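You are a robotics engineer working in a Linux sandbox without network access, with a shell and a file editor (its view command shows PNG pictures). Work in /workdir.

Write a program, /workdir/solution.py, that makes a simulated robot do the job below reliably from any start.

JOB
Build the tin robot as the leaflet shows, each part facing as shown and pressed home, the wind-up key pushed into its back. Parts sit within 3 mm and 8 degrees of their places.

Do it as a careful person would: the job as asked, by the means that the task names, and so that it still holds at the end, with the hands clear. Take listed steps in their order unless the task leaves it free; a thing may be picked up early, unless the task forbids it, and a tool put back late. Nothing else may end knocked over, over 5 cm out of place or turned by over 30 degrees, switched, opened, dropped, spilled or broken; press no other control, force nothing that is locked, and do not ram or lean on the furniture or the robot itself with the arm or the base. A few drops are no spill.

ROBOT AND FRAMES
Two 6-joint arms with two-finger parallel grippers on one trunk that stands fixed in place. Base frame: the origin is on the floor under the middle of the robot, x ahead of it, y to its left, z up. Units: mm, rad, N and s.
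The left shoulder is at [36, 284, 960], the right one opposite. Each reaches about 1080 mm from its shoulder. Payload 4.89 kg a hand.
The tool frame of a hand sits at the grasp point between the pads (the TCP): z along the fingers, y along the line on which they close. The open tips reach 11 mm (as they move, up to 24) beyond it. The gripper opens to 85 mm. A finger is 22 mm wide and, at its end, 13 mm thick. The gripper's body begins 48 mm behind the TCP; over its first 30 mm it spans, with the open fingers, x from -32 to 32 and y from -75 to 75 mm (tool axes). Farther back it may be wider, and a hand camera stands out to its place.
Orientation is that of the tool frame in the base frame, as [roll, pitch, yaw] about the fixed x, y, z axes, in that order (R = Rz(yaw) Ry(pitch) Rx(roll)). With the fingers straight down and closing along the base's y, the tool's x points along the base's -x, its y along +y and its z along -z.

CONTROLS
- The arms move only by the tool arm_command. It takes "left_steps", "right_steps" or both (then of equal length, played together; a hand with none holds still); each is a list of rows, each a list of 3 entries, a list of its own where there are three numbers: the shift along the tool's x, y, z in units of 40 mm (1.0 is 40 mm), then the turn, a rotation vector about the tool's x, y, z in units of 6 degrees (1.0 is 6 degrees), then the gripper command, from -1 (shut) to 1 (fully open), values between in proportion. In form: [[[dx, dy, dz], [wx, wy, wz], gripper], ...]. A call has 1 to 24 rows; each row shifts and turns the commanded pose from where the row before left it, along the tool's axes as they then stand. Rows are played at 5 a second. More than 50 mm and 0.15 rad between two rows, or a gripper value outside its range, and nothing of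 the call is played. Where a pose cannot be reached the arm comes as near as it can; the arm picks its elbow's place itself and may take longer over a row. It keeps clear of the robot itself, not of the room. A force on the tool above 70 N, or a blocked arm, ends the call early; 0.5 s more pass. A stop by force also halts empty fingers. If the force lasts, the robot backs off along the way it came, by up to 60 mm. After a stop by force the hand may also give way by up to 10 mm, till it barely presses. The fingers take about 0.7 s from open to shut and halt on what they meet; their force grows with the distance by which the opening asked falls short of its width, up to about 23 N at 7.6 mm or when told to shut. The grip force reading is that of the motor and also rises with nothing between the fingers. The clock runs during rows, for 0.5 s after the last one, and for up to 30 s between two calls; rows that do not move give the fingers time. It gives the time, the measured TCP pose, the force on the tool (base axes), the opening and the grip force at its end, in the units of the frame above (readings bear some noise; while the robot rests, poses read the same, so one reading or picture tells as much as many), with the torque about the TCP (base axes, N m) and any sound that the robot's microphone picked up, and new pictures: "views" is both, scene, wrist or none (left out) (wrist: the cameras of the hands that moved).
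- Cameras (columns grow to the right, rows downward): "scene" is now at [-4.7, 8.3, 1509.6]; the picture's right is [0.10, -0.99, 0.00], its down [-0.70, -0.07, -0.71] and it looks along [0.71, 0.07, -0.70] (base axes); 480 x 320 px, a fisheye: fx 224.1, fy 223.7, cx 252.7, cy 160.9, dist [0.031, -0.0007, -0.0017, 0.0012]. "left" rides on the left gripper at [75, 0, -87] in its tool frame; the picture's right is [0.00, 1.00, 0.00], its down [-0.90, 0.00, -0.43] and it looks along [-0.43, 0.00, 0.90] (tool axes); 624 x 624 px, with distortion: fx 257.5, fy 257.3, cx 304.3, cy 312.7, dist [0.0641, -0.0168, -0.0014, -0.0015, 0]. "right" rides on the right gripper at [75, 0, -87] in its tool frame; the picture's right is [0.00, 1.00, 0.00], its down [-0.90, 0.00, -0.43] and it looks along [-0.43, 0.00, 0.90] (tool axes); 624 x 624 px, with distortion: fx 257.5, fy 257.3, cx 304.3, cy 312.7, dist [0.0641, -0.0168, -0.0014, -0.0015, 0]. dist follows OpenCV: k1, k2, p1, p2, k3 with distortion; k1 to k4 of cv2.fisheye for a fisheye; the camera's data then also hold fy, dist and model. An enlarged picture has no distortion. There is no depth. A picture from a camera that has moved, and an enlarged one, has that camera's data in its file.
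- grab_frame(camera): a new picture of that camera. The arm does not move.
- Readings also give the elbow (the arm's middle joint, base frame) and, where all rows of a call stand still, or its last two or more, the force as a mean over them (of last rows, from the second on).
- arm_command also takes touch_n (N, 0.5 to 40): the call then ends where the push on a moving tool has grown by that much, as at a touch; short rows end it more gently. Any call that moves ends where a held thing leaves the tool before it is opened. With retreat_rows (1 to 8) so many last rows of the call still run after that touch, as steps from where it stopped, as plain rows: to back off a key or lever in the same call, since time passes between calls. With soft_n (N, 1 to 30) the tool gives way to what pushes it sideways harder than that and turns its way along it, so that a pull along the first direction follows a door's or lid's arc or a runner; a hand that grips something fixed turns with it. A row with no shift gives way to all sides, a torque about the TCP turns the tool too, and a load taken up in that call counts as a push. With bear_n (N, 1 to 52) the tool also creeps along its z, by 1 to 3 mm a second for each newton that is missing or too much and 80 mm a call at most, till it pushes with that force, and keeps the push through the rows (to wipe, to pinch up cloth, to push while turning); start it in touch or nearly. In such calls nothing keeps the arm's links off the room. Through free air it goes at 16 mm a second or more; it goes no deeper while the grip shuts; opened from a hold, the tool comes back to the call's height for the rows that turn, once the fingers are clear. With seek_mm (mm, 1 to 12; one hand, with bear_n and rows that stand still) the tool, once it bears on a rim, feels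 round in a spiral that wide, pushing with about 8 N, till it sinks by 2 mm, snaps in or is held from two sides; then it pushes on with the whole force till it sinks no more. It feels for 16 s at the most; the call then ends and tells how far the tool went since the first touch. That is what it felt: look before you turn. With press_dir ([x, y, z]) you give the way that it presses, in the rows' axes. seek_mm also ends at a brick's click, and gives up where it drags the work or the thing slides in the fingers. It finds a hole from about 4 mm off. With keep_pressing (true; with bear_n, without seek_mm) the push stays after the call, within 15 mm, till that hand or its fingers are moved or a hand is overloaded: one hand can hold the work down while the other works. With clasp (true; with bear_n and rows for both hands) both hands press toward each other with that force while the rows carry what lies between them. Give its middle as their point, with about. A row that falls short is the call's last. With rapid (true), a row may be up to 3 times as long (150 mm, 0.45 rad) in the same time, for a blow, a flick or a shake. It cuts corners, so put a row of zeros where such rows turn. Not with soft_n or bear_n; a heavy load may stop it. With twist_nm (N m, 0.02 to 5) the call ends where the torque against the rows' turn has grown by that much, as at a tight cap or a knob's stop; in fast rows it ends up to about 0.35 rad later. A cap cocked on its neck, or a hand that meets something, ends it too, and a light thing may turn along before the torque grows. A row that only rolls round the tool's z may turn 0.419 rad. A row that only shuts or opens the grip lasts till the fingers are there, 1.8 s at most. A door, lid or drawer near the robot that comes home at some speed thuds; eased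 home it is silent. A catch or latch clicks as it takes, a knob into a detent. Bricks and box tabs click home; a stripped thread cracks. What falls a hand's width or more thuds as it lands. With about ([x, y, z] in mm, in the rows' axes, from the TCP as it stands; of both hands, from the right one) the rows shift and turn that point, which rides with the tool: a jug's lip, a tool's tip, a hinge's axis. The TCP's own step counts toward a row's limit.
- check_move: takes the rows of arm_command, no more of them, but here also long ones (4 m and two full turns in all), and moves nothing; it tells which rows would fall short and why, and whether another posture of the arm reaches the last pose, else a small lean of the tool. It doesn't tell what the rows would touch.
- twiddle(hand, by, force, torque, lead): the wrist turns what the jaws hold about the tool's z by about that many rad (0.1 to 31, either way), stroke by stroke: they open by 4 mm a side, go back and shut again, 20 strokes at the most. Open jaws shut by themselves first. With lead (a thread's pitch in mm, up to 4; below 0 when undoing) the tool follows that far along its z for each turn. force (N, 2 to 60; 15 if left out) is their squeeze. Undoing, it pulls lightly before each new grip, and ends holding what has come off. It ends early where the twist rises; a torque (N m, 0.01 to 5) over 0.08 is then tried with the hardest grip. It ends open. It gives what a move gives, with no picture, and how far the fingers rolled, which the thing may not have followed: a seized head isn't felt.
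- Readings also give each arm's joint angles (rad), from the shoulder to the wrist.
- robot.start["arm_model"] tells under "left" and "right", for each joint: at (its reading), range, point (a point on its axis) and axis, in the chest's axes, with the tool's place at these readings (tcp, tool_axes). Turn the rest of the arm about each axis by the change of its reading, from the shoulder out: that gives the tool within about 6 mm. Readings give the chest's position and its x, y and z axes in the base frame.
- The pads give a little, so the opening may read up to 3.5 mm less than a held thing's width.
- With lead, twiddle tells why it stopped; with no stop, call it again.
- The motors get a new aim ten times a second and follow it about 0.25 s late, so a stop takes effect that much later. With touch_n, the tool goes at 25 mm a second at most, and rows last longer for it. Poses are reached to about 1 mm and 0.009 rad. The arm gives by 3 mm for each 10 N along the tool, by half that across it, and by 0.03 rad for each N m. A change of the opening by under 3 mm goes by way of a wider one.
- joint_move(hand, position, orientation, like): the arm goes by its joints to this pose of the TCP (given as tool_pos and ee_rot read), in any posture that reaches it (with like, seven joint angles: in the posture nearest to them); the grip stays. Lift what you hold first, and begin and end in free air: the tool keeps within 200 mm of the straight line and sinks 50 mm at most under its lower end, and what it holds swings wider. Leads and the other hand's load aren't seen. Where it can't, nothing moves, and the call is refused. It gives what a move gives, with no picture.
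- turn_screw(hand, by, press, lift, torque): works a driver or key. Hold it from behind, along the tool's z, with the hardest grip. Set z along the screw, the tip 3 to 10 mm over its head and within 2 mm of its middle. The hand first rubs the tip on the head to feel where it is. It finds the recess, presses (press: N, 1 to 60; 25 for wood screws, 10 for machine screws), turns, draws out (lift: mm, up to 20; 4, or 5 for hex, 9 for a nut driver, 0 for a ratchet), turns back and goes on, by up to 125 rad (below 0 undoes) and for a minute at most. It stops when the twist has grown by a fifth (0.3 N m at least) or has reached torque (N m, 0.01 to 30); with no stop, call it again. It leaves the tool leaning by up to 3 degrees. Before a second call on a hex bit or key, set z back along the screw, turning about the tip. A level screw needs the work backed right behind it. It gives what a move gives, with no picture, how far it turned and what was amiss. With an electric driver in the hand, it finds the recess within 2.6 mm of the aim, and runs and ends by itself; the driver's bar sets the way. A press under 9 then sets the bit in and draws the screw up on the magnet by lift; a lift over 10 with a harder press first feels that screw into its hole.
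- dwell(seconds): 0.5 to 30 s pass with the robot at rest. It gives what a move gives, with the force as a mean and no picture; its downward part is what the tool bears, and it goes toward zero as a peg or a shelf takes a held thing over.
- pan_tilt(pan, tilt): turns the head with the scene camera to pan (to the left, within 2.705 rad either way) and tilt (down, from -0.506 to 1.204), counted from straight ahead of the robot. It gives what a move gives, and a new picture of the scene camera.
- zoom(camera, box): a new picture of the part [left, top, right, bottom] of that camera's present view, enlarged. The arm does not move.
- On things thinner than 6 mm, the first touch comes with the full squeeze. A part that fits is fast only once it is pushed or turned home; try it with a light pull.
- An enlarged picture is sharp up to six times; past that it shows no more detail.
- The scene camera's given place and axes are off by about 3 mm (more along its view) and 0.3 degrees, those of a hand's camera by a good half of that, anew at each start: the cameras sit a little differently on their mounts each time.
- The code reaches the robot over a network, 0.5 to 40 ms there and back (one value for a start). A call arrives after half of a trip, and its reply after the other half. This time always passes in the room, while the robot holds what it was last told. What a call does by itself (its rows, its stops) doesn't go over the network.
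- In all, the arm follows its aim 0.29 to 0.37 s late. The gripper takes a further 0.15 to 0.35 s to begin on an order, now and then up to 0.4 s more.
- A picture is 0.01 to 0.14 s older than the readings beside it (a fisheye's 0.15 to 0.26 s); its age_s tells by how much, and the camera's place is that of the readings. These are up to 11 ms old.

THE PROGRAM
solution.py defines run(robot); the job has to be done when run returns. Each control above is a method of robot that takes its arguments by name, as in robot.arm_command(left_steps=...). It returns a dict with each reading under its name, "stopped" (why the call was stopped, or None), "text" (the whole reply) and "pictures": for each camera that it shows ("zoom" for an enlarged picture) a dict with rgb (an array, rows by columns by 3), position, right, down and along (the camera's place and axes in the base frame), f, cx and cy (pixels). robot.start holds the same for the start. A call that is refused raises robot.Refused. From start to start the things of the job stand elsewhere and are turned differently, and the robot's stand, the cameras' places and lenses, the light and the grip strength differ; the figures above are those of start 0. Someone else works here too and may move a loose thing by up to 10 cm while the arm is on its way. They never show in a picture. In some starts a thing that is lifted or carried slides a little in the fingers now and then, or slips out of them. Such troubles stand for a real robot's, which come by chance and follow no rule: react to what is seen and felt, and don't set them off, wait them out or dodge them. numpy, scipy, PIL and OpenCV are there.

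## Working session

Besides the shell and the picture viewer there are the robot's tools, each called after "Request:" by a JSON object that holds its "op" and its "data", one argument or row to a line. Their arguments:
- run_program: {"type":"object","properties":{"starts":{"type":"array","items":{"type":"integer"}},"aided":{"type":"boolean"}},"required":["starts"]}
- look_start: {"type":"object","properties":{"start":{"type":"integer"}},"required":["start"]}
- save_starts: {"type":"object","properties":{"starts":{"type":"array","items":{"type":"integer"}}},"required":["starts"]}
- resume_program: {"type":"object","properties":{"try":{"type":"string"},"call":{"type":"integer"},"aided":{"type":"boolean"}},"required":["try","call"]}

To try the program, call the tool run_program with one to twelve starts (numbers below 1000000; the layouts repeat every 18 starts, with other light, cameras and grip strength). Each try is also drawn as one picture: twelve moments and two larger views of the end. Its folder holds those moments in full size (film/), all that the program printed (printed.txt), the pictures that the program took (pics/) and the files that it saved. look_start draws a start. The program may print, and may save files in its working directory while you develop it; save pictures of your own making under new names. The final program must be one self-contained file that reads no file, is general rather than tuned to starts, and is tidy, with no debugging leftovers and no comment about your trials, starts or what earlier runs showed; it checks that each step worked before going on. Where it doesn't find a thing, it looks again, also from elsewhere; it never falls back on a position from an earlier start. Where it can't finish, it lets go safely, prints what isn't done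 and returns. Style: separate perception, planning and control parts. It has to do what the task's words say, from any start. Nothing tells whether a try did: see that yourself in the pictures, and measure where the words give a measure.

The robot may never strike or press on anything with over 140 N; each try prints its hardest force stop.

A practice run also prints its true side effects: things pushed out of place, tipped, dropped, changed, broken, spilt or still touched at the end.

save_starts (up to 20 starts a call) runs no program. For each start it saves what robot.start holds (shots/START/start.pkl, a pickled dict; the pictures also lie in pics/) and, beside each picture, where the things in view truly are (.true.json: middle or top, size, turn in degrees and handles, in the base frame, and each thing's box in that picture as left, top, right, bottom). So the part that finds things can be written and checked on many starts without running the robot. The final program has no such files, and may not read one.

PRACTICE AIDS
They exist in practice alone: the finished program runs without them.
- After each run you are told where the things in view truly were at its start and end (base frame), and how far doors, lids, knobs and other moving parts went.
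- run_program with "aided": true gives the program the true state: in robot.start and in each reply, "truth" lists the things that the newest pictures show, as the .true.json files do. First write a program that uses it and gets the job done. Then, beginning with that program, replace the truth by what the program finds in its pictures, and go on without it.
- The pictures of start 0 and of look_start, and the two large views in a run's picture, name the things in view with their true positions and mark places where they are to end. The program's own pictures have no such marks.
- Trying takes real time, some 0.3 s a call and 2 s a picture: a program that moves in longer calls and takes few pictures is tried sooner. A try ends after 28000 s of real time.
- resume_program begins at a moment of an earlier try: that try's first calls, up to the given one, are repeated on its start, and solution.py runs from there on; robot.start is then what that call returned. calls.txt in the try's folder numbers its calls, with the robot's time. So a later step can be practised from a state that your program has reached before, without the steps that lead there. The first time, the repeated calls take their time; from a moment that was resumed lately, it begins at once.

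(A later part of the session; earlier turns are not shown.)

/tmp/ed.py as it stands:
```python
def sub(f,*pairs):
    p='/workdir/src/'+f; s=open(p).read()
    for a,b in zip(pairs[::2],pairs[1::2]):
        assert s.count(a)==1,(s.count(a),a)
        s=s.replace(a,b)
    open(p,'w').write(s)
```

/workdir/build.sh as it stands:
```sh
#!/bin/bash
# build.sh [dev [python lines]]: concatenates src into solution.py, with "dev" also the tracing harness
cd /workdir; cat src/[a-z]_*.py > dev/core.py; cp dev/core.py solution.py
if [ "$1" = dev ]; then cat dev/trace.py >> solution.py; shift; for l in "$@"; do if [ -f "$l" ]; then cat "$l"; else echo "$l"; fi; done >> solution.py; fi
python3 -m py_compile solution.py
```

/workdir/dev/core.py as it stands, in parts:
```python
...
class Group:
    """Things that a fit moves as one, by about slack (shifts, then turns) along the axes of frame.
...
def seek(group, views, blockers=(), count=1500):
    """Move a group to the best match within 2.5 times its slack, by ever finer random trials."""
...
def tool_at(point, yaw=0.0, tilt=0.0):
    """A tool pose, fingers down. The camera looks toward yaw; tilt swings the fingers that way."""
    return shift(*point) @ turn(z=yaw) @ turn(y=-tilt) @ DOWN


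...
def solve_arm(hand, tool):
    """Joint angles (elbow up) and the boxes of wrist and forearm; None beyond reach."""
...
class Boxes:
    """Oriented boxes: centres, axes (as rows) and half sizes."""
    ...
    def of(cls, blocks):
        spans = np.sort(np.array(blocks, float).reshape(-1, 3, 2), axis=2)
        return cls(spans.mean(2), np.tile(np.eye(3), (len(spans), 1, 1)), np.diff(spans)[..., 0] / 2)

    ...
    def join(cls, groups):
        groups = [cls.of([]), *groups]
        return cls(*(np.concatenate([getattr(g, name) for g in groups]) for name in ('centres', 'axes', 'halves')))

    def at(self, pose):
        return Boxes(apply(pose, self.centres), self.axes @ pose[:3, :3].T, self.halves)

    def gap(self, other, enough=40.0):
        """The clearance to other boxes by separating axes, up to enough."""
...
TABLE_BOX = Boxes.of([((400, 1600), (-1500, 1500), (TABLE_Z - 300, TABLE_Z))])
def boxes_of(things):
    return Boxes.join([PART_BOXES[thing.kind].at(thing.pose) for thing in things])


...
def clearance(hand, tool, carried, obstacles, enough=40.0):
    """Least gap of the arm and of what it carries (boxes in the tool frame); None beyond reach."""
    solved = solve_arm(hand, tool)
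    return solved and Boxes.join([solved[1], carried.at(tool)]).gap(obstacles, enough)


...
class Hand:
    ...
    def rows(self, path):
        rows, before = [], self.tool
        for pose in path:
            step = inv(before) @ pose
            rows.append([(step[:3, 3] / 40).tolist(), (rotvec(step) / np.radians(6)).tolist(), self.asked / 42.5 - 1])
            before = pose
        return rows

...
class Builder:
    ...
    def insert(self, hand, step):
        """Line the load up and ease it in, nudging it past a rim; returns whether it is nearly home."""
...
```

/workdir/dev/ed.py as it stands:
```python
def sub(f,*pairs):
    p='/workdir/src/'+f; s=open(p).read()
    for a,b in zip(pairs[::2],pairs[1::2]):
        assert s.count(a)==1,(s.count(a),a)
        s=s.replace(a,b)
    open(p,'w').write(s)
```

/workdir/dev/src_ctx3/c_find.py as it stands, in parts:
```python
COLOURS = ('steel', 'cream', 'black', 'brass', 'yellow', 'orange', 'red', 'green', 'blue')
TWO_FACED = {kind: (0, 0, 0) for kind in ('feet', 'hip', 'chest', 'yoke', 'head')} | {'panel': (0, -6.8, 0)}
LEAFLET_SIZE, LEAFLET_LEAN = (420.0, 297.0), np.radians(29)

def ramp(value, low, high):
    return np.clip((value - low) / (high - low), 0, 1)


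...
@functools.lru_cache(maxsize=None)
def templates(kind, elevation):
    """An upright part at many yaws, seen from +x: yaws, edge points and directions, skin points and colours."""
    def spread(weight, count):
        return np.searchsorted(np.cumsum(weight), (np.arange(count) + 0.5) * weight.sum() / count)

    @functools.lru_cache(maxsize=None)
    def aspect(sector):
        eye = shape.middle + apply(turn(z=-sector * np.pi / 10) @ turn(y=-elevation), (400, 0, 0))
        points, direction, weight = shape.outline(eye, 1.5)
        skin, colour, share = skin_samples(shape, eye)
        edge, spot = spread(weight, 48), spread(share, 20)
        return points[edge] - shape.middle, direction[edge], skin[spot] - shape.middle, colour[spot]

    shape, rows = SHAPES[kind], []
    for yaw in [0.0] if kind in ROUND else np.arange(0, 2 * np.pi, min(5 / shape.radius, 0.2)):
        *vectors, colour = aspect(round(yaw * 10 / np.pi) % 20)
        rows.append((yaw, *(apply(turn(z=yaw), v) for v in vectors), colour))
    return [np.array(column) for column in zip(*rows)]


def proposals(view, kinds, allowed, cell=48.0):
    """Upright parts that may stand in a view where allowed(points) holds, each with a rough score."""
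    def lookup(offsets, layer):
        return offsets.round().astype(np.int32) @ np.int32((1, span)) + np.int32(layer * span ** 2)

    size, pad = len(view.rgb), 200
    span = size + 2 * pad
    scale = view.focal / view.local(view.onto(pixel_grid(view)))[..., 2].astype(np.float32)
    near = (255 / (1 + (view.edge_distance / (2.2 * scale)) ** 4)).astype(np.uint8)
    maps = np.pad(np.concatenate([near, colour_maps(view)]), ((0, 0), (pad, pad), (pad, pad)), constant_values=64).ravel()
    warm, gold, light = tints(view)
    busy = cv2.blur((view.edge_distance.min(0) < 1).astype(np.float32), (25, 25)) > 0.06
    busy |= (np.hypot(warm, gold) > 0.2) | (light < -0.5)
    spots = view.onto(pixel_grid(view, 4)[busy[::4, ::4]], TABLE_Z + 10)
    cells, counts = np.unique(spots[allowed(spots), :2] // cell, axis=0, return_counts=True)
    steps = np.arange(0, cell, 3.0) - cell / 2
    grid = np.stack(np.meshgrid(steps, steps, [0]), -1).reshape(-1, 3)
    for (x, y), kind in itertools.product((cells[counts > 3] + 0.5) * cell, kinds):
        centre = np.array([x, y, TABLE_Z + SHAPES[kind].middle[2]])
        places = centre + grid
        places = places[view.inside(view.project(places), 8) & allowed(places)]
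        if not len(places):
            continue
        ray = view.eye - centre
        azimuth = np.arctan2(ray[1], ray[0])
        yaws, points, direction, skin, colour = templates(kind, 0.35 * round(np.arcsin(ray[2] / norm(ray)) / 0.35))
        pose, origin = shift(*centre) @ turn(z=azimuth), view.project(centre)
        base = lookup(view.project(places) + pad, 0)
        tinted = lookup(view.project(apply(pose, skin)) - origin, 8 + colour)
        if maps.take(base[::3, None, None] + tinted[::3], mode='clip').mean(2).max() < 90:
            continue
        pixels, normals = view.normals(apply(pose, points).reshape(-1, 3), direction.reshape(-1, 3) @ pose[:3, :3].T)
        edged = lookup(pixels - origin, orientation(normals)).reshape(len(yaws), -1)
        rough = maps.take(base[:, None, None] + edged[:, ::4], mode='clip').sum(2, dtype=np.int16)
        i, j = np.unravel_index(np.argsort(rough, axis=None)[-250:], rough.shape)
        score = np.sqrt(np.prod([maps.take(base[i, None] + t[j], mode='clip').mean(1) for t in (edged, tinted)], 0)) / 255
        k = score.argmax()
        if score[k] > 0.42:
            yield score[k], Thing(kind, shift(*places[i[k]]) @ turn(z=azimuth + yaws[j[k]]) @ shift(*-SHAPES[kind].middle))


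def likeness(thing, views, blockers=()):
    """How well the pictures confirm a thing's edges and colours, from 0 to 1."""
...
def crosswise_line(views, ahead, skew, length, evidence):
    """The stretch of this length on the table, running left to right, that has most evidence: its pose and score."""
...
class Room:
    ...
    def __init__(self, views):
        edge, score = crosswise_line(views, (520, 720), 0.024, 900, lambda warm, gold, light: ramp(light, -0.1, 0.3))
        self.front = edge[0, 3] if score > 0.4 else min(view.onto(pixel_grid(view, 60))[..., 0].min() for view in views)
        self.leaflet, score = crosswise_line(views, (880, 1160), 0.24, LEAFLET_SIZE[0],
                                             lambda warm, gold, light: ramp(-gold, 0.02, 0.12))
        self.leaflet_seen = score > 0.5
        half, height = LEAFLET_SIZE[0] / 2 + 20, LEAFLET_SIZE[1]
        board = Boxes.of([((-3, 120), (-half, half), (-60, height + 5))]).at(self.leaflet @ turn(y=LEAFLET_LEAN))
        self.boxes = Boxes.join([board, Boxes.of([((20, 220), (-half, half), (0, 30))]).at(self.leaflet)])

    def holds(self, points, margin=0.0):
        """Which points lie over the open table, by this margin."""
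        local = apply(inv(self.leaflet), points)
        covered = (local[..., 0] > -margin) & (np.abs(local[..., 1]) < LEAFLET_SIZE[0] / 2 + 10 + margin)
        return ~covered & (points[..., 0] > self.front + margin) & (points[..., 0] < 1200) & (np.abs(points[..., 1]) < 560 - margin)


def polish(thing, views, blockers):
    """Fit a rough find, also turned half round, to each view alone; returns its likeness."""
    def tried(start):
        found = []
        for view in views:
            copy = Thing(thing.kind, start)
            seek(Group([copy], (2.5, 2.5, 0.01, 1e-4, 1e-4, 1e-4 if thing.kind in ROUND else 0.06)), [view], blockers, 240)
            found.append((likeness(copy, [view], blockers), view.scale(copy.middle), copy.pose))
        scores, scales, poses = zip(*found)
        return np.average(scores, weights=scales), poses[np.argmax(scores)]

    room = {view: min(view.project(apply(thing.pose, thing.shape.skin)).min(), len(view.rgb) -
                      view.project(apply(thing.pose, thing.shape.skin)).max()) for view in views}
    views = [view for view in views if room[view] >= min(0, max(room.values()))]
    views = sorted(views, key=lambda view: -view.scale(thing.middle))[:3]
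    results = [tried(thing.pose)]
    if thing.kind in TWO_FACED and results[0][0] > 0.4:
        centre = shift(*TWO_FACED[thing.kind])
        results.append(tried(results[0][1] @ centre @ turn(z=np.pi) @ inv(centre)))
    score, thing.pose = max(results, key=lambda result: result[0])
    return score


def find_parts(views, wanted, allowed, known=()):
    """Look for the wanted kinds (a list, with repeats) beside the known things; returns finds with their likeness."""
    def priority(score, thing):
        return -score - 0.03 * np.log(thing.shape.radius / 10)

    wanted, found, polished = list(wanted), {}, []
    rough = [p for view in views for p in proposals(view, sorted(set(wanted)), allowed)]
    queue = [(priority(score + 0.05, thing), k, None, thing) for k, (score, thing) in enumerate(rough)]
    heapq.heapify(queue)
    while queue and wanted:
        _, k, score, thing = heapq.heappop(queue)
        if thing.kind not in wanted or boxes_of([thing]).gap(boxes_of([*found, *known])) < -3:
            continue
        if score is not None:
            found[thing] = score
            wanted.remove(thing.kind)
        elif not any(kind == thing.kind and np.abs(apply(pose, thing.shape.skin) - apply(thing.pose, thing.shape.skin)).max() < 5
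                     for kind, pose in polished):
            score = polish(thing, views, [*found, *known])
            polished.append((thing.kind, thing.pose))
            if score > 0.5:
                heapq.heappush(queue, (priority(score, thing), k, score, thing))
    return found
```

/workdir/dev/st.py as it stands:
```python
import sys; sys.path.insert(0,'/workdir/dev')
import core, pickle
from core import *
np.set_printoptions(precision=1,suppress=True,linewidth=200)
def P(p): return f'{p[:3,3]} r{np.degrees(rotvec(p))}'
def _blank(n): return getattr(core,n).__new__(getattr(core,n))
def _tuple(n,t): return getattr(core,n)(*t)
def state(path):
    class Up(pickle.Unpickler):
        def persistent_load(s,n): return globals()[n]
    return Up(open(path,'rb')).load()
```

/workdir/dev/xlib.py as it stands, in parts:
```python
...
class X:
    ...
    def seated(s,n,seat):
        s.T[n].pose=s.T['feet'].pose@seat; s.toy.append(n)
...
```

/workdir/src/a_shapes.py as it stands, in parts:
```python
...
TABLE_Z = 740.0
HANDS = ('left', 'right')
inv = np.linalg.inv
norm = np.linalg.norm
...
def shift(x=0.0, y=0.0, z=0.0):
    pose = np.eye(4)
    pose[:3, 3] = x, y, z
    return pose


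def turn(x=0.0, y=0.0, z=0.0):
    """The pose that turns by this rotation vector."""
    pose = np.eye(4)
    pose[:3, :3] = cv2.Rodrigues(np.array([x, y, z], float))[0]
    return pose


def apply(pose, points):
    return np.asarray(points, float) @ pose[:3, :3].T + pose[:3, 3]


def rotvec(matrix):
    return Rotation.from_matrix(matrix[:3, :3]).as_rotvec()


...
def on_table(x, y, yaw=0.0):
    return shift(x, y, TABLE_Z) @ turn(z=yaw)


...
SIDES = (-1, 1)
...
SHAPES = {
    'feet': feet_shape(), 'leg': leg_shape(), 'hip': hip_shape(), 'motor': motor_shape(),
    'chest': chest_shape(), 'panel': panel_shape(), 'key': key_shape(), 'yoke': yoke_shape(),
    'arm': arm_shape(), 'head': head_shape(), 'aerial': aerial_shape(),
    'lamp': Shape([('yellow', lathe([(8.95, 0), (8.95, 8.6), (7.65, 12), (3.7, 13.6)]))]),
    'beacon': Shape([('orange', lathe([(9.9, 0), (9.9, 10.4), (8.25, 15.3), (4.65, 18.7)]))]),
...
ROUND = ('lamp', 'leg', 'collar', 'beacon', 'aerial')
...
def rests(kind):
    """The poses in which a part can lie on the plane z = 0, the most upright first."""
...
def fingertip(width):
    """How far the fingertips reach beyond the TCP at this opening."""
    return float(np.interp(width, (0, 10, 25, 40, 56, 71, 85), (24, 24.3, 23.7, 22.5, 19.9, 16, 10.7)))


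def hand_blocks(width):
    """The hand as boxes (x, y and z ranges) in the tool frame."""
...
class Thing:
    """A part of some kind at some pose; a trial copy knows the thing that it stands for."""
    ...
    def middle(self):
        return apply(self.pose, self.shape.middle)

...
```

```bash
cd /workdir; cat > /tmp/e1.py <<'E'
import sys,re; sys.path.insert(0,'/workdir/dev')
from ed import sub
sub('c_find.py',
'''def templates(kind, elevation):
    """An upright part at many yaws, seen from +x: yaws, edge points and directions, skin points and colours."""''',
'''def templates(kind, rest, elevation):
    """A part in one of its rests at many yaws, seen from +x: yaws, edge points and directions, skin points and colours."""''',
"""        eye = shape.middle + apply(turn(z=-sector * np.pi / 10) @ turn(y=-elevation), (400, 0, 0))
""","""        eye = shape.middle + apply(turn(z=-sector * np.pi / 10) @ turn(y=-elevation), (400, 0, 0)) @ lie[:3, :3]
""",
"""    shape, rows = SHAPES[kind], []
    for yaw in [0.0] if kind in ROUND else np.arange(0, 2 * np.pi, min(5 / shape.radius, 0.2)):
        *vectors, colour = aspect(round(yaw * 10 / np.pi) % 20)
        rows.append((yaw, *(apply(turn(z=yaw), v) for v in vectors), colour))
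""","""    shape, lie, rows = SHAPES[kind], rests(kind)[rest], []
    for yaw in [0.0] if Thing(kind, lie).spins else np.arange(0, 2 * np.pi, min(5 / shape.radius, 0.2)):
        *vectors, colour = aspect(round(yaw * 10 / np.pi) % 20)
        rows.append((yaw, *(v @ (turn(z=yaw) @ lie)[:3, :3].T for v in vectors), colour))
""",
'''def proposals(view, kinds, allowed, cell=48.0):
    """Upright parts that may stand in a view where allowed(points) holds, each with a rough score."""''',
'''def proposals(view, kinds, allowed, toppled=False, cell=48.0):
    """Parts (upright, or also toppled) that may lie in a view where allowed(points) holds, each with a rough score."""''',
"""    for (x, y), kind in itertools.product((cells[counts > 3] + 0.5) * cell, kinds):
        centre = np.array([x, y, TABLE_Z + SHAPES[kind].middle[2]])
""","""    guises = [(kind, rest) for kind in kinds for rest in range(len(rests(kind)) if toppled else 1)]
    for (x, y), (kind, rest) in itertools.product((cells[counts > 3] + 0.5) * cell, guises):
        lying = Thing(kind, rests(kind)[rest])
        centre = np.array([x, y, TABLE_Z + lying.middle[2]])
""",
"templates(kind, 0.35 *","templates(kind, rest, 0.35 *",
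"turn(z=azimuth + yaws[j[k]]) @ shift(*-SHAPES[kind].middle))","turn(z=azimuth + yaws[j[k]]) @ shift(*-lying.middle) @ lying.pose)",
"""            seek(Group([copy], (2.5, 2.5, 0.01, 1e-4, 1e-4, 1e-4 if thing.kind in ROUND else 0.06)), [view], blockers, 240)
""","""            seek(on_its_rest(copy, 2.5, 0.06), [view], blockers, 240)
""",
"""    if thing.kind in TWO_FACED and results[0][0] > 0.4:
        centre = shift(*TWO_FACED[thing.kind])
        results.append(tried(results[0][1] @ centre @ turn(z=np.pi) @ inv(centre)))
""","""    if (thing.kind in TWO_FACED or not thing.upright) and results[0][0] > 0.4:
        centre = shift(*apply(results[0][1], (0, TWO_FACED.get(thing.kind, 0), thing.shape.middle[2])))
        results.append(tried(centre @ turn(z=np.pi) @ inv(centre) @ results[0][1]))
""",
"""TWO_FACED = {kind: (0, 0, 0) for kind in ('feet', 'hip', 'chest', 'yoke', 'head')} | {'panel': (0, -6.8, 0)}
""","""TWO_FACED = {'feet': 0, 'hip': 0, 'chest': 0, 'yoke': 0, 'head': 0, 'panel': -6.8}
""",
"""def polish(thing""",'''def on_its_rest(thing, distance, angle):
    """A group in which a part only slides and turns on the table."""
    return Group([thing], (distance, distance, 0.01, 1e-4, 1e-4, 1e-4 if thing.spins else angle), shift(*thing.middle))


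def polish(thing''',
'''def find_parts(views, wanted, allowed, known=()):
    """Look for the wanted kinds (a list, with repeats) beside the known things; returns finds with their likeness."""
    def priority(score, thing):
        return -score - 0.03 * np.log(thing.shape.radius / 10)
''','''def find_parts(views, wanted, allowed, known=(), toppled=False):
    """Look for the wanted kinds (with repeats) beside the known things; returns finds with their likeness."""
    def priority(score, thing):
        return -score - 0.03 * np.log(thing.shape.radius / 10) - 0.02 * thing.upright
''',
"proposals(view, sorted(set(wanted)), allowed)]","proposals(view, sorted(set(wanted)), allowed, toppled)]",
"""        self.leaflet, score = crosswise_line(views, (880, 1160), 0.24, LEAFLET_SIZE[0],
                                             lambda warm, gold, light: ramp(-gold, 0.02, 0.12))
        self.leaflet_seen = score > 0.5
""","""        self.leaflet, _ = crosswise_line(views, (880, 1160), 0.24, LEAFLET_SIZE[0], lambda warm, gold, light: ramp(-gold, 0.02, 0.12))
""")
E
python3 /tmp/e1.py; cat > src/e_grasp.py <<'E'


# The grip for fitting a part: its closing axis, the width there, the height of the fingertips, and its place.
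Grip = collections.namedtuple('Grip', 'axis width height x y', defaults=(0.0, 0.0))
GRIPS = {
    'feet': Grip('x', 52, 60, 0, 6.2), 'lamp': Grip('x', 17.9, 2), 'leg': Grip('y', 30, 30),
    'hip': Grip('y', 57, 2.5, 0, -1.6), 'motor': Grip('y', 27.8, 22), 'chest': Grip('y', 50, 42),
    'panel': Grip('x', 40.2, 25.5, 0, -14.6), 'key': Grip('x', 38.8, 1.5, 0, 25), 'yoke': Grip('y', 10.4, 31.7),
    'arm': Grip('y', 27.8, 17), 'collar': Grip('y', 28.1, 1.5), 'head': Grip('y', 39.6, 14),
    'beacon': Grip('y', 19.8, 2), 'aerial': Grip('y', 12, 2, 4, 0),
}

# A step: the part's seat in the frame of the feet, how deep it goes in, whether it snaps, and from which side it comes.
Step = collections.namedtuple('Step', 'kind seat depth snaps side', defaults=((0, 0, 1),))
STEPS = [
    Step('feet', np.eye(4), 0, False),
    *(Step('lamp', shift(s * 22, -25, 15.9), 7, True) for s in SIDES),
    *(Step('leg', shift(s * 22, 6.2, 15.9), 66, False) for s in SIDES),
    Step('hip', shift(0, 6.2, 70), 12, True),
    Step('motor', shift(0, 6.2, 86.2), 8, False),
    Step('chest', shift(0, 6.2, 86), 8, True),
    Step('panel', shift(0, -19.7, 98.3), 23.2, False),
    Step('key', shift(0, 31.7, 109), 34.5, False, (0, 1, 0)),
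    Step('yoke', shift(0, 6.2, 125.7), 22.3, True),
    *(Step('arm', shift(s * 52.4, 6.2, 130.7), 10, True) for s in SIDES),
    Step('collar', shift(0, 6.2, 155.7), 20.6, False),
    Step('head', shift(0, 6.2, 164.7), 11.6, True),
    Step('beacon', shift(0, 6.2, 200.7), 7, True),
    *(Step('aerial', shift(s * 18.6, 6.2, 200.7) @ turn(z=np.pi * (s < 0)), 7, True) for s in SIDES),
]
PARTS = [step.kind for step in STEPS]
LIFT = shift(z=82)
OVER_PARTS = TABLE_BOX.at(shift(z=66))

# A grasp: pose is the part's pose, turned by its symmetry, and grip the tool's pose in that frame.
Grasp = collections.namedtuple('Grasp', 'hand pose grip width opening')


@functools.lru_cache(maxsize=None)
def hand_boxes(width):
    return Boxes.of(hand_blocks(width))


def from_above(axis, flip):
    return tool_at((0, 0, 0), flip + np.pi / 2 * (axis == 'x'))


def fitting_grips(kind):
    """The grip for fitting, either way round: its cost, the tool's pose in the part's frame, and the width."""
    grip = GRIPS[kind]
    place = shift(grip.x, grip.y, grip.height + fingertip(grip.width))
    return [(0.0, place @ from_above(grip.axis, flip), grip.width) for flip in (0.0, np.pi)]


@functools.lru_cache(maxsize=None)
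def pinches(kind, axis, angle, flip):
    """Where pads from one direction hold a part squarely: their frame, and each pinch's cost, fingertip place and width."""
    shape, span = SHAPES[kind], 100
    frame = shift(*shape.centre) @ turn(**{axis: angle}) @ from_above(axis, flip)
    cloud = apply(inv(frame), shape.cloud)
    sides = np.full((2, 2 * span, 2 * span), -99.0)
    for side, sign in zip(sides, SIDES):
        np.maximum.at(side, tuple(cloud[:, ::2].round().astype(int).T + span), sign * cloud[:, 1])
    low, high = maximum_filter(sides, (1, 27, 41))
    thickness = maximum_filter(sides, (1, 3, 3)).sum(0)
    held, well_held = (maximum_filter(thickness, pad) > low + high - 0.3 for pad in ((17, 31), (7, 25)))
    x, tip = np.mgrid[-span:span, 18 - span:18 + span]
    nearest = np.where(sides[0] > -99, tip - 18, span).min(1)
    clear = tip < np.minimum(minimum_filter1d(nearest, 45) + 38, nearest.min() + 56)[:, None]
    cost = np.abs(x) / 10 + np.abs(tip - 8) / 20 + ~well_held + np.abs(high - low) / 20
    good = held & clear & (low + high > 9) & (low + high < 76)
    return frame, cost[good], np.stack([x, (high - low) / 2, tip], -1)[good], (low + high)[good]


def carrying_grips(kind, poses):
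    """Grips with which a part can be both taken from and left at each of these poses on the table."""
    for axis, angle, flip in itertools.product('x' if kind in ROUND else 'xy', np.arange(24) * np.pi / 12, (0.0, np.pi)):
        way = turn(**{axis: angle}) @ from_above(axis, flip)
        if all((pose @ way)[2, 2] < -0.48 and abs((pose @ way)[2, 1]) < 0.18 for pose in poses):
            frame, cost, tips, widths = pinches(kind, axis, angle, flip)
            for tool in (pose @ frame for pose in poses):
                lowest = apply(tool, tips)[:, 2] - 11 * abs(tool[2, 0]) - (widths / 2 + 16) * abs(tool[2, 1])
                cost = cost + 2 * np.arccos(min(-tool[2, 2], 1)) + np.where(lowest > TABLE_Z + 1.8, 0, np.inf)
            for _ in range(2):
                if np.isfinite(cost).any():
                    k = cost.argmin()
                    yield 1 + cost[k], frame @ shift(*tips[k] - (0, 0, fingertip(widths[k]))), widths[k]
                    cost = np.where(norm(tips - tips[k], axis=1) < 14, np.inf, cost)


def strain(hand, tool):
    """How awkward a pose is for the arm; None near the end of its reach or of the wrist's travel."""
    solved = solve_arm(hand, tool)
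    if not solved or solved[0][2] < 0.36 or abs(solved[0][5]) > 2.85:
        return None
    return abs(solved[0][5]) + 0.5 / solved[0][2]


def access(hand, tool, opening, obstacles):
    """The clearance of an open hand that comes straight down to this pose; below zero where it cannot."""
    boxes = hand_boxes(round(opening))
    poses = [shift(z=s * LIFT[2, 3]) @ tool for s in (0, 0.5, 1)]
    if strain(hand, poses[0]) is None or strain(hand, poses[-1]) is None or \
            Boxes.join([Boxes.of(hand_blocks(opening)[:4]).at(tool), solve_arm(hand, tool)[1]]).gap(TABLE_BOX) < 12:
        return -1.0
    return min(clearance(hand, pose, boxes, obstacles, 15.0) or -1.0 for pose in poses)


def grasps(thing, grips, obstacles):
    """Ways to take a part with these grips, and their costs."""
    spins = 12 if thing.spins else 2 if thing.kind == 'motor' and thing.upright else 1
    for (cost, grip, width), hand, spin in itertools.product(grips, HANDS, range(spins)):
        pose = thing.pose @ turn(z=2 * np.pi * spin / spins)
        for play in (10, 6, 4):
            opening = min(width + 2 * play, 85)
            room = access(hand, pose @ grip, opening, obstacles)
            if room > 0.4 * play:
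                yield cost + strain(hand, pose @ grip) + 20 / room + (10 - play) / 2, Grasp(hand, pose, grip, width, opening)
            if room > 0.4 * play or room <= -1 and strain(hand, pose @ grip) is None:
                break


def withdrawn(step, distance):
    """A part's pose in the frame of the feet, so far short of its seat."""
    return shift(*np.multiply(step.side, distance)) @ step.seat


def toy_at(feet, count):
    """The toy of so many parts with its feet at this pose."""
    return [Thing(step.kind, feet @ step.seat) for step in STEPS[:count]]


class World:
    """What the robot believes: the room, the loose parts, and the toy as far as it is built."""

    def __init__(self, room):
        self.room, self.loose, self.toy, self.site = room, [], [], None

    @property
    def things(self):
        return self.loose + self.toy

    @property
    def missing(self):
        return collections.Counter(PARTS) - collections.Counter(thing.kind for thing in self.things)

    @property
    def stand(self):
        """The pose of the toy's feet, or where they are to be."""
        return self.toy[0].pose if self.toy else self.site

    def others(self, thing):
        return [other for other in self.things if other is not thing]

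    def obstacles(self, but=None, toy=None):
        things = [thing for thing in self.loose if thing is not but] + (self.toy if toy is None else toy)
        return Boxes.join([boxes_of(things), self.room.boxes])

    def fitting_grasps(self, thing, step, toy=None):
        """Grasps, with their costs, by which a part can be taken from where it is and seated."""
        for cost, grasp in grasps(thing, fitting_grips(thing.kind) if thing.upright else (), self.obstacles(thing.origin, toy)):
            strains = [strain(grasp.hand, self.stand @ withdrawn(step, d) @ grasp.grip) for d in (0, step.depth + 16)]
            if None not in strains:
                yield cost + strains[0], grasp

    def ready(self, thing):
        """Whether a part can be fitted from where it is once its turn has come."""
        count = max(k for k, kind in enumerate(PARTS) if kind == thing.kind)
        return any(self.fitting_grasps(thing, STEPS[count], toy_at(self.stand, count)))

    def choose_site(self):
        """The place for the toy, facing the robot, that has fewest parts in its way."""
        def cost(site):
            distances = np.array([norm((thing.middle - site[:3, 3])[:2]) - thing.shape.radius / 2
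                                  for thing in self.loose if thing.kind != 'feet'])
            return ramp(-distances, -125, -75).sum() + abs(site[1, 3]) / 70 + max(self.room.front + 130 - site[0, 3], 0) / 30

        self.site = min((on_table(x, y, -np.pi / 2) for x in range(660, 731, 10) for y in range(-60, 61, 15)), key=cost)

    def in_the_way(self):
        """Loose parts that lie on the site, or so near it that the growing toy would shut them in."""
        yard = Boxes.of([((-68, 68), (-62, 58), (0, 60))]).at(self.stand)
        return [thing for thing in self.loose if thing.kind != 'feet' and (
            boxes_of([thing]).gap(yard) < 0 or norm((thing.middle - self.stand[:3, 3])[:2]) < 170 and not self.ready(thing))]

    def free_spots(self, thing, rest):
        """For spots of open table off the site, the handiest first: the poses in which a part may be left there."""
        others, lying = self.obstacles(thing), Thing(thing.kind, rest)
        spots = np.array([(x, y, TABLE_Z) for x in range(620, 900, 30) for y in range(-480, 481, 30)], float)
        spots = spots[self.room.holds(spots, thing.shape.radius + 35) & (norm(spots - self.stand[:3, 3], axis=1) > 175)]
        cost = norm(spots - thing.middle, axis=1) + 2 * np.abs(spots[:, 0] - self.room.front - 170)
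        for spot in spots[np.argsort(cost)]:
            placed = [Thing(thing.kind, on_table(*spot[:2], yaw) @ shift(*-lying.middle[:2]) @ rest, thing)
                      for yaw in np.arange(8) * np.pi / 4]
            poses = [t.pose for t in placed if boxes_of([t]).gap(others) > 34 and (not t.upright or self.ready(t))]
            if poses:
                yield poses

    def plan_move(self, thing, rest, spots=None):
        """A grasp, and a pose in this rest to which it can bring a part, among the spots or on open table; or None."""
        obstacles = self.obstacles(thing)
        grips = list(carrying_grips(thing.kind, (thing.pose, on_table(0, 0) @ rest)))
        grips += fitting_grips(thing.kind) if thing.upright else []
        options = sorted(grasps(thing, grips, obstacles), key=lambda option: option[0])[:40]
        for poses in itertools.islice(spots or self.free_spots(thing, rest), 25 if options else 0):
            plans = [(cost + awkward + norm(rotvec(pose @ inv(grasp.pose))) / 2, grasp, pose)
                     for pose, (cost, grasp) in itertools.product(poses, options)
                     if (awkward := strain(grasp.hand, pose @ grasp.grip)) is not None]
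            for _, grasp, pose in sorted(plans, key=lambda plan: plan[0]):
                if access(grasp.hand, pose @ grasp.grip, grasp.opening, obstacles) > 6:
                    return grasp, pose
        return None

    def plan_betterment(self, thing):
        """A move that stands a part up where it can be fitted from, else one toward that, else of a neighbour."""
        def moves(part):
            for rest in rests(part.kind):
                if rest[2, 2] > part.pose[2, 2] + 0.45 or rest[2, 2] == 1 or rest[2, :3] @ part.pose[2, :3] > 0.99:
                    yield self.plan_move(part, rest)

        neighbours = sorted(self.loose, key=lambda other: norm(other.middle - thing.middle))
        for part in (other for other in neighbours if norm(other.middle - thing.middle) < 130):
            plan = next(filter(None, moves(part)), None)
            if plan:
                return part, *plan
        return None
E
./build.sh; python3 - <<'E'
import sys,time; sys.path.insert(0,'/workdir/dev')
t=time.time()
from st import *
for k in SHAPES:
    for r in rests(k):
        out=[]
        for goal in rests(k):
            if goal[2,2]>r[2,2]+.45 or goal[2,2]==1:
                ok=[]
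                for c,g,w in carrying_grips(k,(on_table(0,0)@r,on_table(0,0)@goal)):
                    if all(Boxes.of(hand_blocks(w+12)[:4]).at(on_table(700,0)@p@g).gap(TABLE_BOX)>=12 for p in (r,goal)): ok.append((c,w,[round(np.degrees(np.arccos(min(1,-(p@g)[2,2])))) for p in (r,goal)],apply(g,(0,0,fingertip(w)))))
                if ok:
                    b=min(ok,key=lambda o:o[0]); out.append(f'->{goal[2,:3].round(1).tolist()} n{len(ok)} c{b[0]:.1f} w{b[1]:.1f} {b[2]} tip{b[3].round()}')
        print(k,r[2,:3].round(2).tolist(), out[:1], len(out))
print(time.time()-t)
E
```

```text
feet [0.0, 0.0, 1.0] ['->[0.0, 0.0, 1.0] n48 c3.0 w51.9 [0, 0] tip[-0.  1. 45.]'] 1
feet [-0.98, -0.0, -0.21] ['->[0.0, 0.0, 1.0] n4 c5.5 w75.0 [42, 60] tip[-5. -0. 14.]'] 1
feet [0.98, -0.0, -0.21] ['->[0.0, 0.0, 1.0] n4 c5.5 w75.0 [42, 60] tip[ 5. -0. 14.]'] 1
feet [0.0, -0.93, -0.38] [] 0
feet [-0.74, -0.54, -0.4] [] 0
feet [0.74, -0.54, -0.4] [] 0
feet [-0.71, 0.52, -0.48] [] 0
feet [0.71, 0.52, -0.48] [] 0
feet [-0.0, 0.86, -0.51] [] 0
leg [0.0, 0.0, 1.0] ['->[0.0, 0.0, 1.0] n32 c1.0 w30.0 [0, 0] tip[ 0. -0. 19.]'] 1
leg [-0.0, 1.0, 0.0] ['->[0.0, 0.0, 1.0] n6 c4.1 w29.9 [30, 60] tip[ 0. -7. 23.]'] 1
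hip [0.0, 0.0, 1.0] ['->[0.0, 0.0, 1.0] n61 c1.1 w57.0 [0, 0] tip[-0. -2.  4.]'] 1
hip [0.0, -0.0, -1.0] [] 0
motor [0.0, 0.0, 1.0] ['->[0.0, 0.0, 1.0] n64 c1.0 w27.8 [0, 0] tip[-0.  0. 15.]'] 1
motor [0.0, -1.0, 0.0] ['->[0.0, 0.0, 1.0] n7 c4.2 w39.8 [30, 60] tip[ 0.  6. 20.]'] 1
motor [-0.0, 1.0, 0.0] ['->[0.0, 0.0, 1.0] n7 c4.2 w39.8 [30, 60] tip[-0. -6. 20.]'] 1
motor [1.0, -0.0, 0.0] ['->[0.0, 0.0, 1.0] n8 c4.1 w27.8 [60, 30] tip[-4.  0. 17.]'] 1
motor [-1.0, -0.0, 0.0] ['->[0.0, 0.0, 1.0] n8 c4.1 w27.8 [30, 60] tip[ 7. -0. 19.]'] 1
motor [0.0, -0.16, -0.99] ['->[0.0, -1.0, 0.0] n8 c3.9 w39.8 [51, 30] tip[ 0.  6. 27.]'] 4
motor [-0.0, 0.16, -0.99] ['->[0.0, -1.0, 0.0] n3 c4.6 w39.8 [39, 60] tip[-0.  3. 28.]'] 4
chest [0.0, 0.0, 1.0] ['->[0.0, 0.0, 1.0] n64 c1.2 w70.0 [0, 0] tip[-0. -2. 25.]'] 1
chest [0.0, -1.0, 0.0] ['->[0.0, 0.0, 1.0] n8 c4.5 w70.0 [30, 60] tip[-0. -1. 30.]'] 1
chest [-0.0, 1.0, 0.0] ['->[0.0, 0.0, 1.0] n8 c4.7 w70.0 [30, 60] tip[-0. -0. 31.]'] 1
chest [1.0, -0.0, 0.0] ['->[0.0, 0.0, 1.0] n8 c5.2 w50.0 [60, 30] tip[ 4. -0. 37.]'] 1
chest [-1.0, -0.0, 0.0] ['->[0.0, 0.0, 1.0] n8 c5.2 w50.0 [60, 30] tip[-4.  0. 37.]'] 1
chest [0.0, 0.0, -1.0] ['->[0.0, -1.0, 0.0] n8 c4.5 w70.0 [60, 30] tip[ 0. -0. 31.]'] 4
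panel [0.0, 0.0, 1.0] ['->[0.0, 0.0, 1.0] n64 c1.0 w48.0 [0, 0] tip[ 0. -5. 13.]'] 1
panel [0.0, -1.0, 0.0] ['->[0.0, 0.0, 1.0] n8 c5.9 w40.2 [30, 60] tip[  0. -12.  25.]'] 1
panel [-0.0, 1.0, -0.02] ['->[0.0, 0.0, 1.0] n4 c4.5 w48.0 [31, 60] tip[-0. -6. 21.]'] 1
panel [0.0, 0.0, -1.0] ['->[0.0, -1.0, 0.0] n8 c5.9 w40.2 [60, 30] tip[  0. -12.  17.]'] 2
key [0.0, 0.0, 1.0] ['->[0.0, 0.0, 1.0] n37 c2.0 w38.8 [0, 0] tip[-0. 20.  2.]'] 1
key [0.96, 0.28, 0.0] [] 0
key [-0.96, 0.28, 0.0] [] 0
key [0.0, -1.0, 0.0] ['->[0.0, 0.0, 1.0] n3 c5.7 w16.0 [60, 30] tip[-0. 10. 10.]'] 1
yoke [0.0, 0.0, 1.0] ['->[0.0, 0.0, 1.0] n64 c1.2 w50.1 [0, 0] tip[-0. -0. 14.]'] 1
yoke [0.0, 0.9, 0.45] ['->[0.0, 0.0, 1.0] n14 c4.5 w10.4 [49, 15] tip[-0.  4. 36.]'] 1
yoke [0.0, -0.9, 0.43] ['->[0.0, 0.0, 1.0] n13 c4.6 w10.4 [49, 15] tip[-0. -5. 37.]'] 1
yoke [0.0, -0.72, -0.69] ['->[0.0, -0.9, 0.4] n2 c8.3 w10.4 [14, 56] tip[ 0. -7. 56.]'] 1
yoke [0.0, 0.71, -0.7] ['->[0.0, 0.9, 0.4] n6 c7.5 w10.4 [44, 26] tip[-0.  2. 44.]'] 1
yoke [0.52, -0.0, -0.85] [] 0
yoke [-0.52, -0.0, -0.85] [] 0
yoke [0.0, 0.0, -1.0] [] 0
arm [0.0, 0.0, 1.0] ['->[0.0, 0.0, 1.0] n64 c1.4 w21.8 [0, 0] tip[ -0. -15.   2.]'] 1
arm [-0.93, -0.01, 0.37] ['->[0.0, 0.0, 1.0] n10 c7.1 w27.8 [53, 15] tip[-2.  0. 19.]'] 1
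arm [0.93, -0.01, 0.37] ['->[0.0, 0.0, 1.0] n10 c7.1 w27.8 [53, 15] tip[ 2.  0. 19.]'] 1
arm [-1.0, -0.04, 0.0] ['->[0.0, 0.0, 1.0] n4 c7.9 w27.8 [60, 30] tip[-4.  0. 18.]'] 1
arm [1.0, -0.04, 0.0] ['->[0.0, 0.0, 1.0] n4 c7.9 w27.8 [60, 30] tip[ 5.  0. 18.]'] 1
arm [0.0, -1.0, 0.0] ['->[0.0, 0.0, 1.0] n8 c4.7 w21.8 [60, 30] tip[ -0. -11.   7.]'] 1
arm [-0.92, 0.05, -0.38] ['->[-0.9, -0.0, 0.4] n10 c5.9 w57.1 [22, 22] tip[  0. -15.  25.]'] 1
arm [0.92, 0.05, -0.38] ['->[0.9, -0.0, 0.4] n8 c7.5 w27.8 [8, 37] tip[-2.  0. 31.]'] 1
arm [-0.62, 0.17, -0.77] [] 0
arm [0.62, 0.17, -0.77] [] 0
arm [0.0, 0.24, -0.97] ['->[0.0, -1.0, 0.0] n4 c5.1 w21.8 [59, 45] tip[  0. -10.  12.]'] 1
head [0.0, 0.0, 1.0] ['->[0.0, 0.0, 1.0] n64 c1.0 w54.8 [0, 0] tip[-0. -2. 11.]'] 1
head [-0.0, 1.0, 0.08] ['->[0.0, 0.0, 1.0] n8 c4.0 w54.8 [25, 60] tip[-0. -8. 15.]'] 1
head [0.0, -1.0, 0.0] ['->[0.0, 0.0, 1.0] n8 c4.2 w54.8 [60, 30] tip[-0.  2. 12.]'] 1
head [1.0, -0.0, 0.0] ['->[0.0, 0.0, 1.0] n8 c4.3 w40.8 [30, 60] tip[-6. -1. 16.]'] 1
head [-1.0, -0.0, 0.0] ['->[0.0, 0.0, 1.0] n8 c4.3 w40.8 [60, 30] tip[ 3. -1. 13.]'] 1
head [0.0, 0.44, -0.9] ['->[-0.0, 1.0, 0.1] n10 c3.4 w54.8 [34, 35] tip[-0. -8. 23.]'] 1
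head [0.0, -0.44, -0.9] ['->[0.0, -1.0, 0.0] n13 c3.2 w54.8 [34, 30] tip[-0.  5. 23.]'] 1
aerial [0.0, 0.0, 1.0] ['->[0.0, 0.0, 1.0] n18 c1.0 w12.0 [0, 0] tip[0. 0. 5.]'] 1
aerial [-0.0, 0.99, -0.11] [] 0
lamp [0.0, 0.0, 1.0] ['->[0.0, 0.0, 1.0] n16 c1.2 w17.9 [0, 0] tip[-0.  0.  2.]'] 1
lamp [-0.0, 1.0, 0.0] [] 0
lamp [-0.0, 0.0, -1.0] ['->[-0.0, 1.0, 0.0] n3 c5.7 w17.9 [45, 45] tip[-0.  2.  4.]'] 1
beacon [0.0, 0.0, 1.0] ['->[0.0, 0.0, 1.0] n14 c1.2 w19.8 [0, 0] tip[-0.  0.  3.]'] 1
beacon [-0.0, 1.0, 0.0] ['->[0.0, 0.0, 1.0] n2 c5.8 w19.8 [60, 30] tip[-0.  2.  8.]'] 1
beacon [-0.0, 0.0, -1.0] ['->[-0.0, 1.0, 0.0] n3 c4.5 w19.8 [45, 45] tip[-0.  0.  8.]'] 1
collar [0.0, 0.0, 1.0] ['->[0.0, 0.0, 1.0] n14 c1.3 w28.1 [0, 0] tip[-0.  0.  3.]'] 1
collar [-0.0, 1.0, 0.0] ['->[0.0, 0.0, 1.0] n3 c5.9 w28.1 [60, 30] tip[ 0. -2.  8.]'] 1
10.91623854637146
```

```bash
cd /workdir; cat > /tmp/e1.py <<'E'
import sys,re; sys.path.insert(0,'/workdir/dev')
p='/workdir/src/e_grasp.py'; s=open(p).read()
a=s.index('def carrying_grips'); b=s.index('def strain')
s=s[:a]+'''def carrying_grips(kind, start, end):
    """Grips that take a part from one pose on the table and leave it at another, or within 2.5 mm above it."""
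    count = 24 if start[2, :3] @ end[2, :3] > 0.9 else 48
    for axis, k, flip in itertools.product('x' if kind in ROUND else 'xy', range(count), (0.0, np.pi)):
        angle = 2 * np.pi * k / count
        way = turn(**{axis: angle}) @ from_above(axis, flip)
        if all((pose @ way)[2, 2] < -0.48 and abs((pose @ way)[2, 1]) < 0.18 for pose in (start, end)):
            frame, cost, tips, widths = pinches(kind, axis, angle, flip)
            for tool, least in ((start @ frame, 1.6), (end @ frame, -2.5)):
                lowest = apply(tool, tips)[:, 2] - TABLE_Z - 11 * abs(tool[2, 0]) - (widths / 2 + 16) * abs(tool[2, 1])
                tilt = np.arccos(min(-tool[2, 2], 1))
                cost = cost + tilt * (1 + 2 * tilt) + np.where(lowest > least, 0.5 * (2 - lowest).clip(0), np.inf)
            for _ in range(2):
                if np.isfinite(cost).any():
                    best = cost.argmin()
                    yield 1 + cost[best], frame @ shift(*tips[best] - (0, 0, fingertip(widths[best]))), widths[best]
                    cost = np.where(norm(tips - tips[best], axis=1) < 14, np.inf, cost)


'''+s[b:]
s=s.replace("carrying_grips(thing.kind, (thing.pose, on_table(0, 0) @ rest))","carrying_grips(thing.kind, thing.pose, on_table(0, 0) @ rest)")
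open(p,'w').write(s)
E
python3 /tmp/e1.py; ./build.sh; cat > /tmp/t5.py <<'E'
import sys,time; sys.path.insert(0,'/workdir/dev')
t=time.time()
from st import *
for k in ('aerial','lamp','beacon','collar','leg','panel','motor'):
    for r in rests(k)[1:3]:
        out=[]
        for goal in rests(k):
            if goal[2,2]>r[2,2]+.45 or goal[2,2]==1:
                ok=[]
                for c,g,w in carrying_grips(k,on_table(0,0)@r,on_table(0,0)@goal):
                    if all(Boxes.of(hand_blocks(w+12)[:4]).at(on_table(700,0)@p@g).gap(TABLE_BOX)>=12 for p in (r,goal)): ok.append((c,w,[round(np.degrees(np.arccos(min(1,-(p@g)[2,2])))) for p in (r,goal)],apply(g,(0,0,fingertip(w))), [round(apply(p@g,[(s*11,0,fingertip(w)) for s in SIDES])[:,2].min(),1) for p in (r,goal)]))
                for b in sorted(ok,key=lambda o:o[0])[:2]: out.append(f'->{goal[2,:3].round(1).tolist()} n{len(ok)} c{b[0]:.1f} w{b[1]:.1f} {b[2]} tip{b[3].round()} low {np.array(b[4])}')
        print(k,r[2,:3].round(2).tolist(), out[:2], len(out))
print(time.time()-t)
E
python3 /tmp/t5.py
```

```text
aerial [-0.0, 0.99, -0.11] ['->[0.0, 0.0, 1.0] n2 c8.6 w12.0 [59, 38] tip[0. 5. 7.] low [2.3 0.2]', '->[0.0, 0.0, 1.0] n2 c9.7 w12.0 [44, 53] tip[0. 3. 7.] low [ 1.7 -2.1]'] 2
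lamp [-0.0, 1.0, 0.0] ['->[0.0, 0.0, 1.0] n3 c8.0 w17.9 [60, 30] tip[-0.  2.  6.] low [1.7 0.2]', '->[0.0, 0.0, 1.0] n3 c8.2 w17.9 [52, 38] tip[-0.  1.  6.] low [ 1.6 -0.7]'] 2
lamp [-0.0, 0.0, -1.0] ['->[-0.0, 1.0, 0.0] n5 c6.6 w17.9 [45, 45] tip[-0.  2.  4.] low [2.1 3.3]', '->[-0.0, 1.0, 0.0] n5 c6.7 w17.9 [37, 52] tip[-0.  2.  3.] low [3.4 2.1]'] 2
beacon [-0.0, 1.0, 0.0] ['->[0.0, 0.0, 1.0] n4 c6.7 w19.8 [52, 38] tip[-0.  1.  9.] low [1.8 1.9]', '->[0.0, 0.0, 1.0] n4 c7.0 w19.8 [60, 30] tip[-0.  2.  8.] low [2.6 2.1]'] 2
beacon [-0.0, 0.0, -1.0] ['->[-0.0, 1.0, 0.0] n6 c5.4 w19.8 [45, 45] tip[-0.  0.  8.] low [3.2 2.1]', '->[-0.0, 1.0, 0.0] n6 c5.6 w19.8 [37, 52] tip[-0.  1.  6.] low [5.8 2.4]'] 2
collar [-0.0, 1.0, 0.0] ['->[0.0, 0.0, 1.0] n4 c7.0 w28.1 [30, 60] tip[-0. -6. 10.] low [2.9 0.9]', '->[0.0, 0.0, 1.0] n4 c7.1 w28.1 [52, 38] tip[ 0. -2.  9.] low [3.4 1.8]'] 2
leg [-0.0, 1.0, 0.0] ['->[0.0, 0.0, 1.0] n11 c5.1 w29.9 [45, 45] tip[-0. -5. 22.] low [ 2.2 14.2]', '->[0.0, 0.0, 1.0] n11 c5.1 w29.9 [37, 53] tip[ 0. -6. 22.] low [ 1.9 13.3]'] 2
panel [0.0, -1.0, 0.0] ['->[0.0, 0.0, 1.0] n12 c7.0 w40.2 [38, 52] tip[ -0. -13.  27.] low [ 6.7 18.7]', '->[0.0, 0.0, 1.0] n12 c7.1 w40.2 [45, 45] tip[  0. -15.  31.] low [ 6.8 22.8]'] 2
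panel [-0.0, 1.0, -0.02] ['->[0.0, 0.0, 1.0] n8 c5.6 w48.0 [39, 53] tip[-0. -5. 21.] low [ 2.1 12.6]', '->[0.0, 0.0, 1.0] n8 c5.6 w48.0 [46, 45] tip[ 0. -4. 23.] low [ 2.5 15. ]'] 2
motor [0.0, -1.0, 0.0] ['->[0.0, 0.0, 1.0] n11 c5.2 w39.8 [45, 45] tip[ 0.  4. 20.] low [ 2.5 12.2]', '->[0.0, 0.0, 1.0] n11 c5.2 w39.8 [38, 52] tip[-0.  5. 20.] low [ 2.4 11.1]'] 2
motor [-0.0, 1.0, 0.0] ['->[0.0, 0.0, 1.0] n11 c5.2 w39.8 [45, 45] tip[ 0. -4. 19.] low [ 1.9 11.5]', '->[0.0, 0.0, 1.0] n11 c5.2 w39.8 [37, 53] tip[ 0. -5. 20.] low [ 2.5 11.1]'] 2
2.7047789096832275
```

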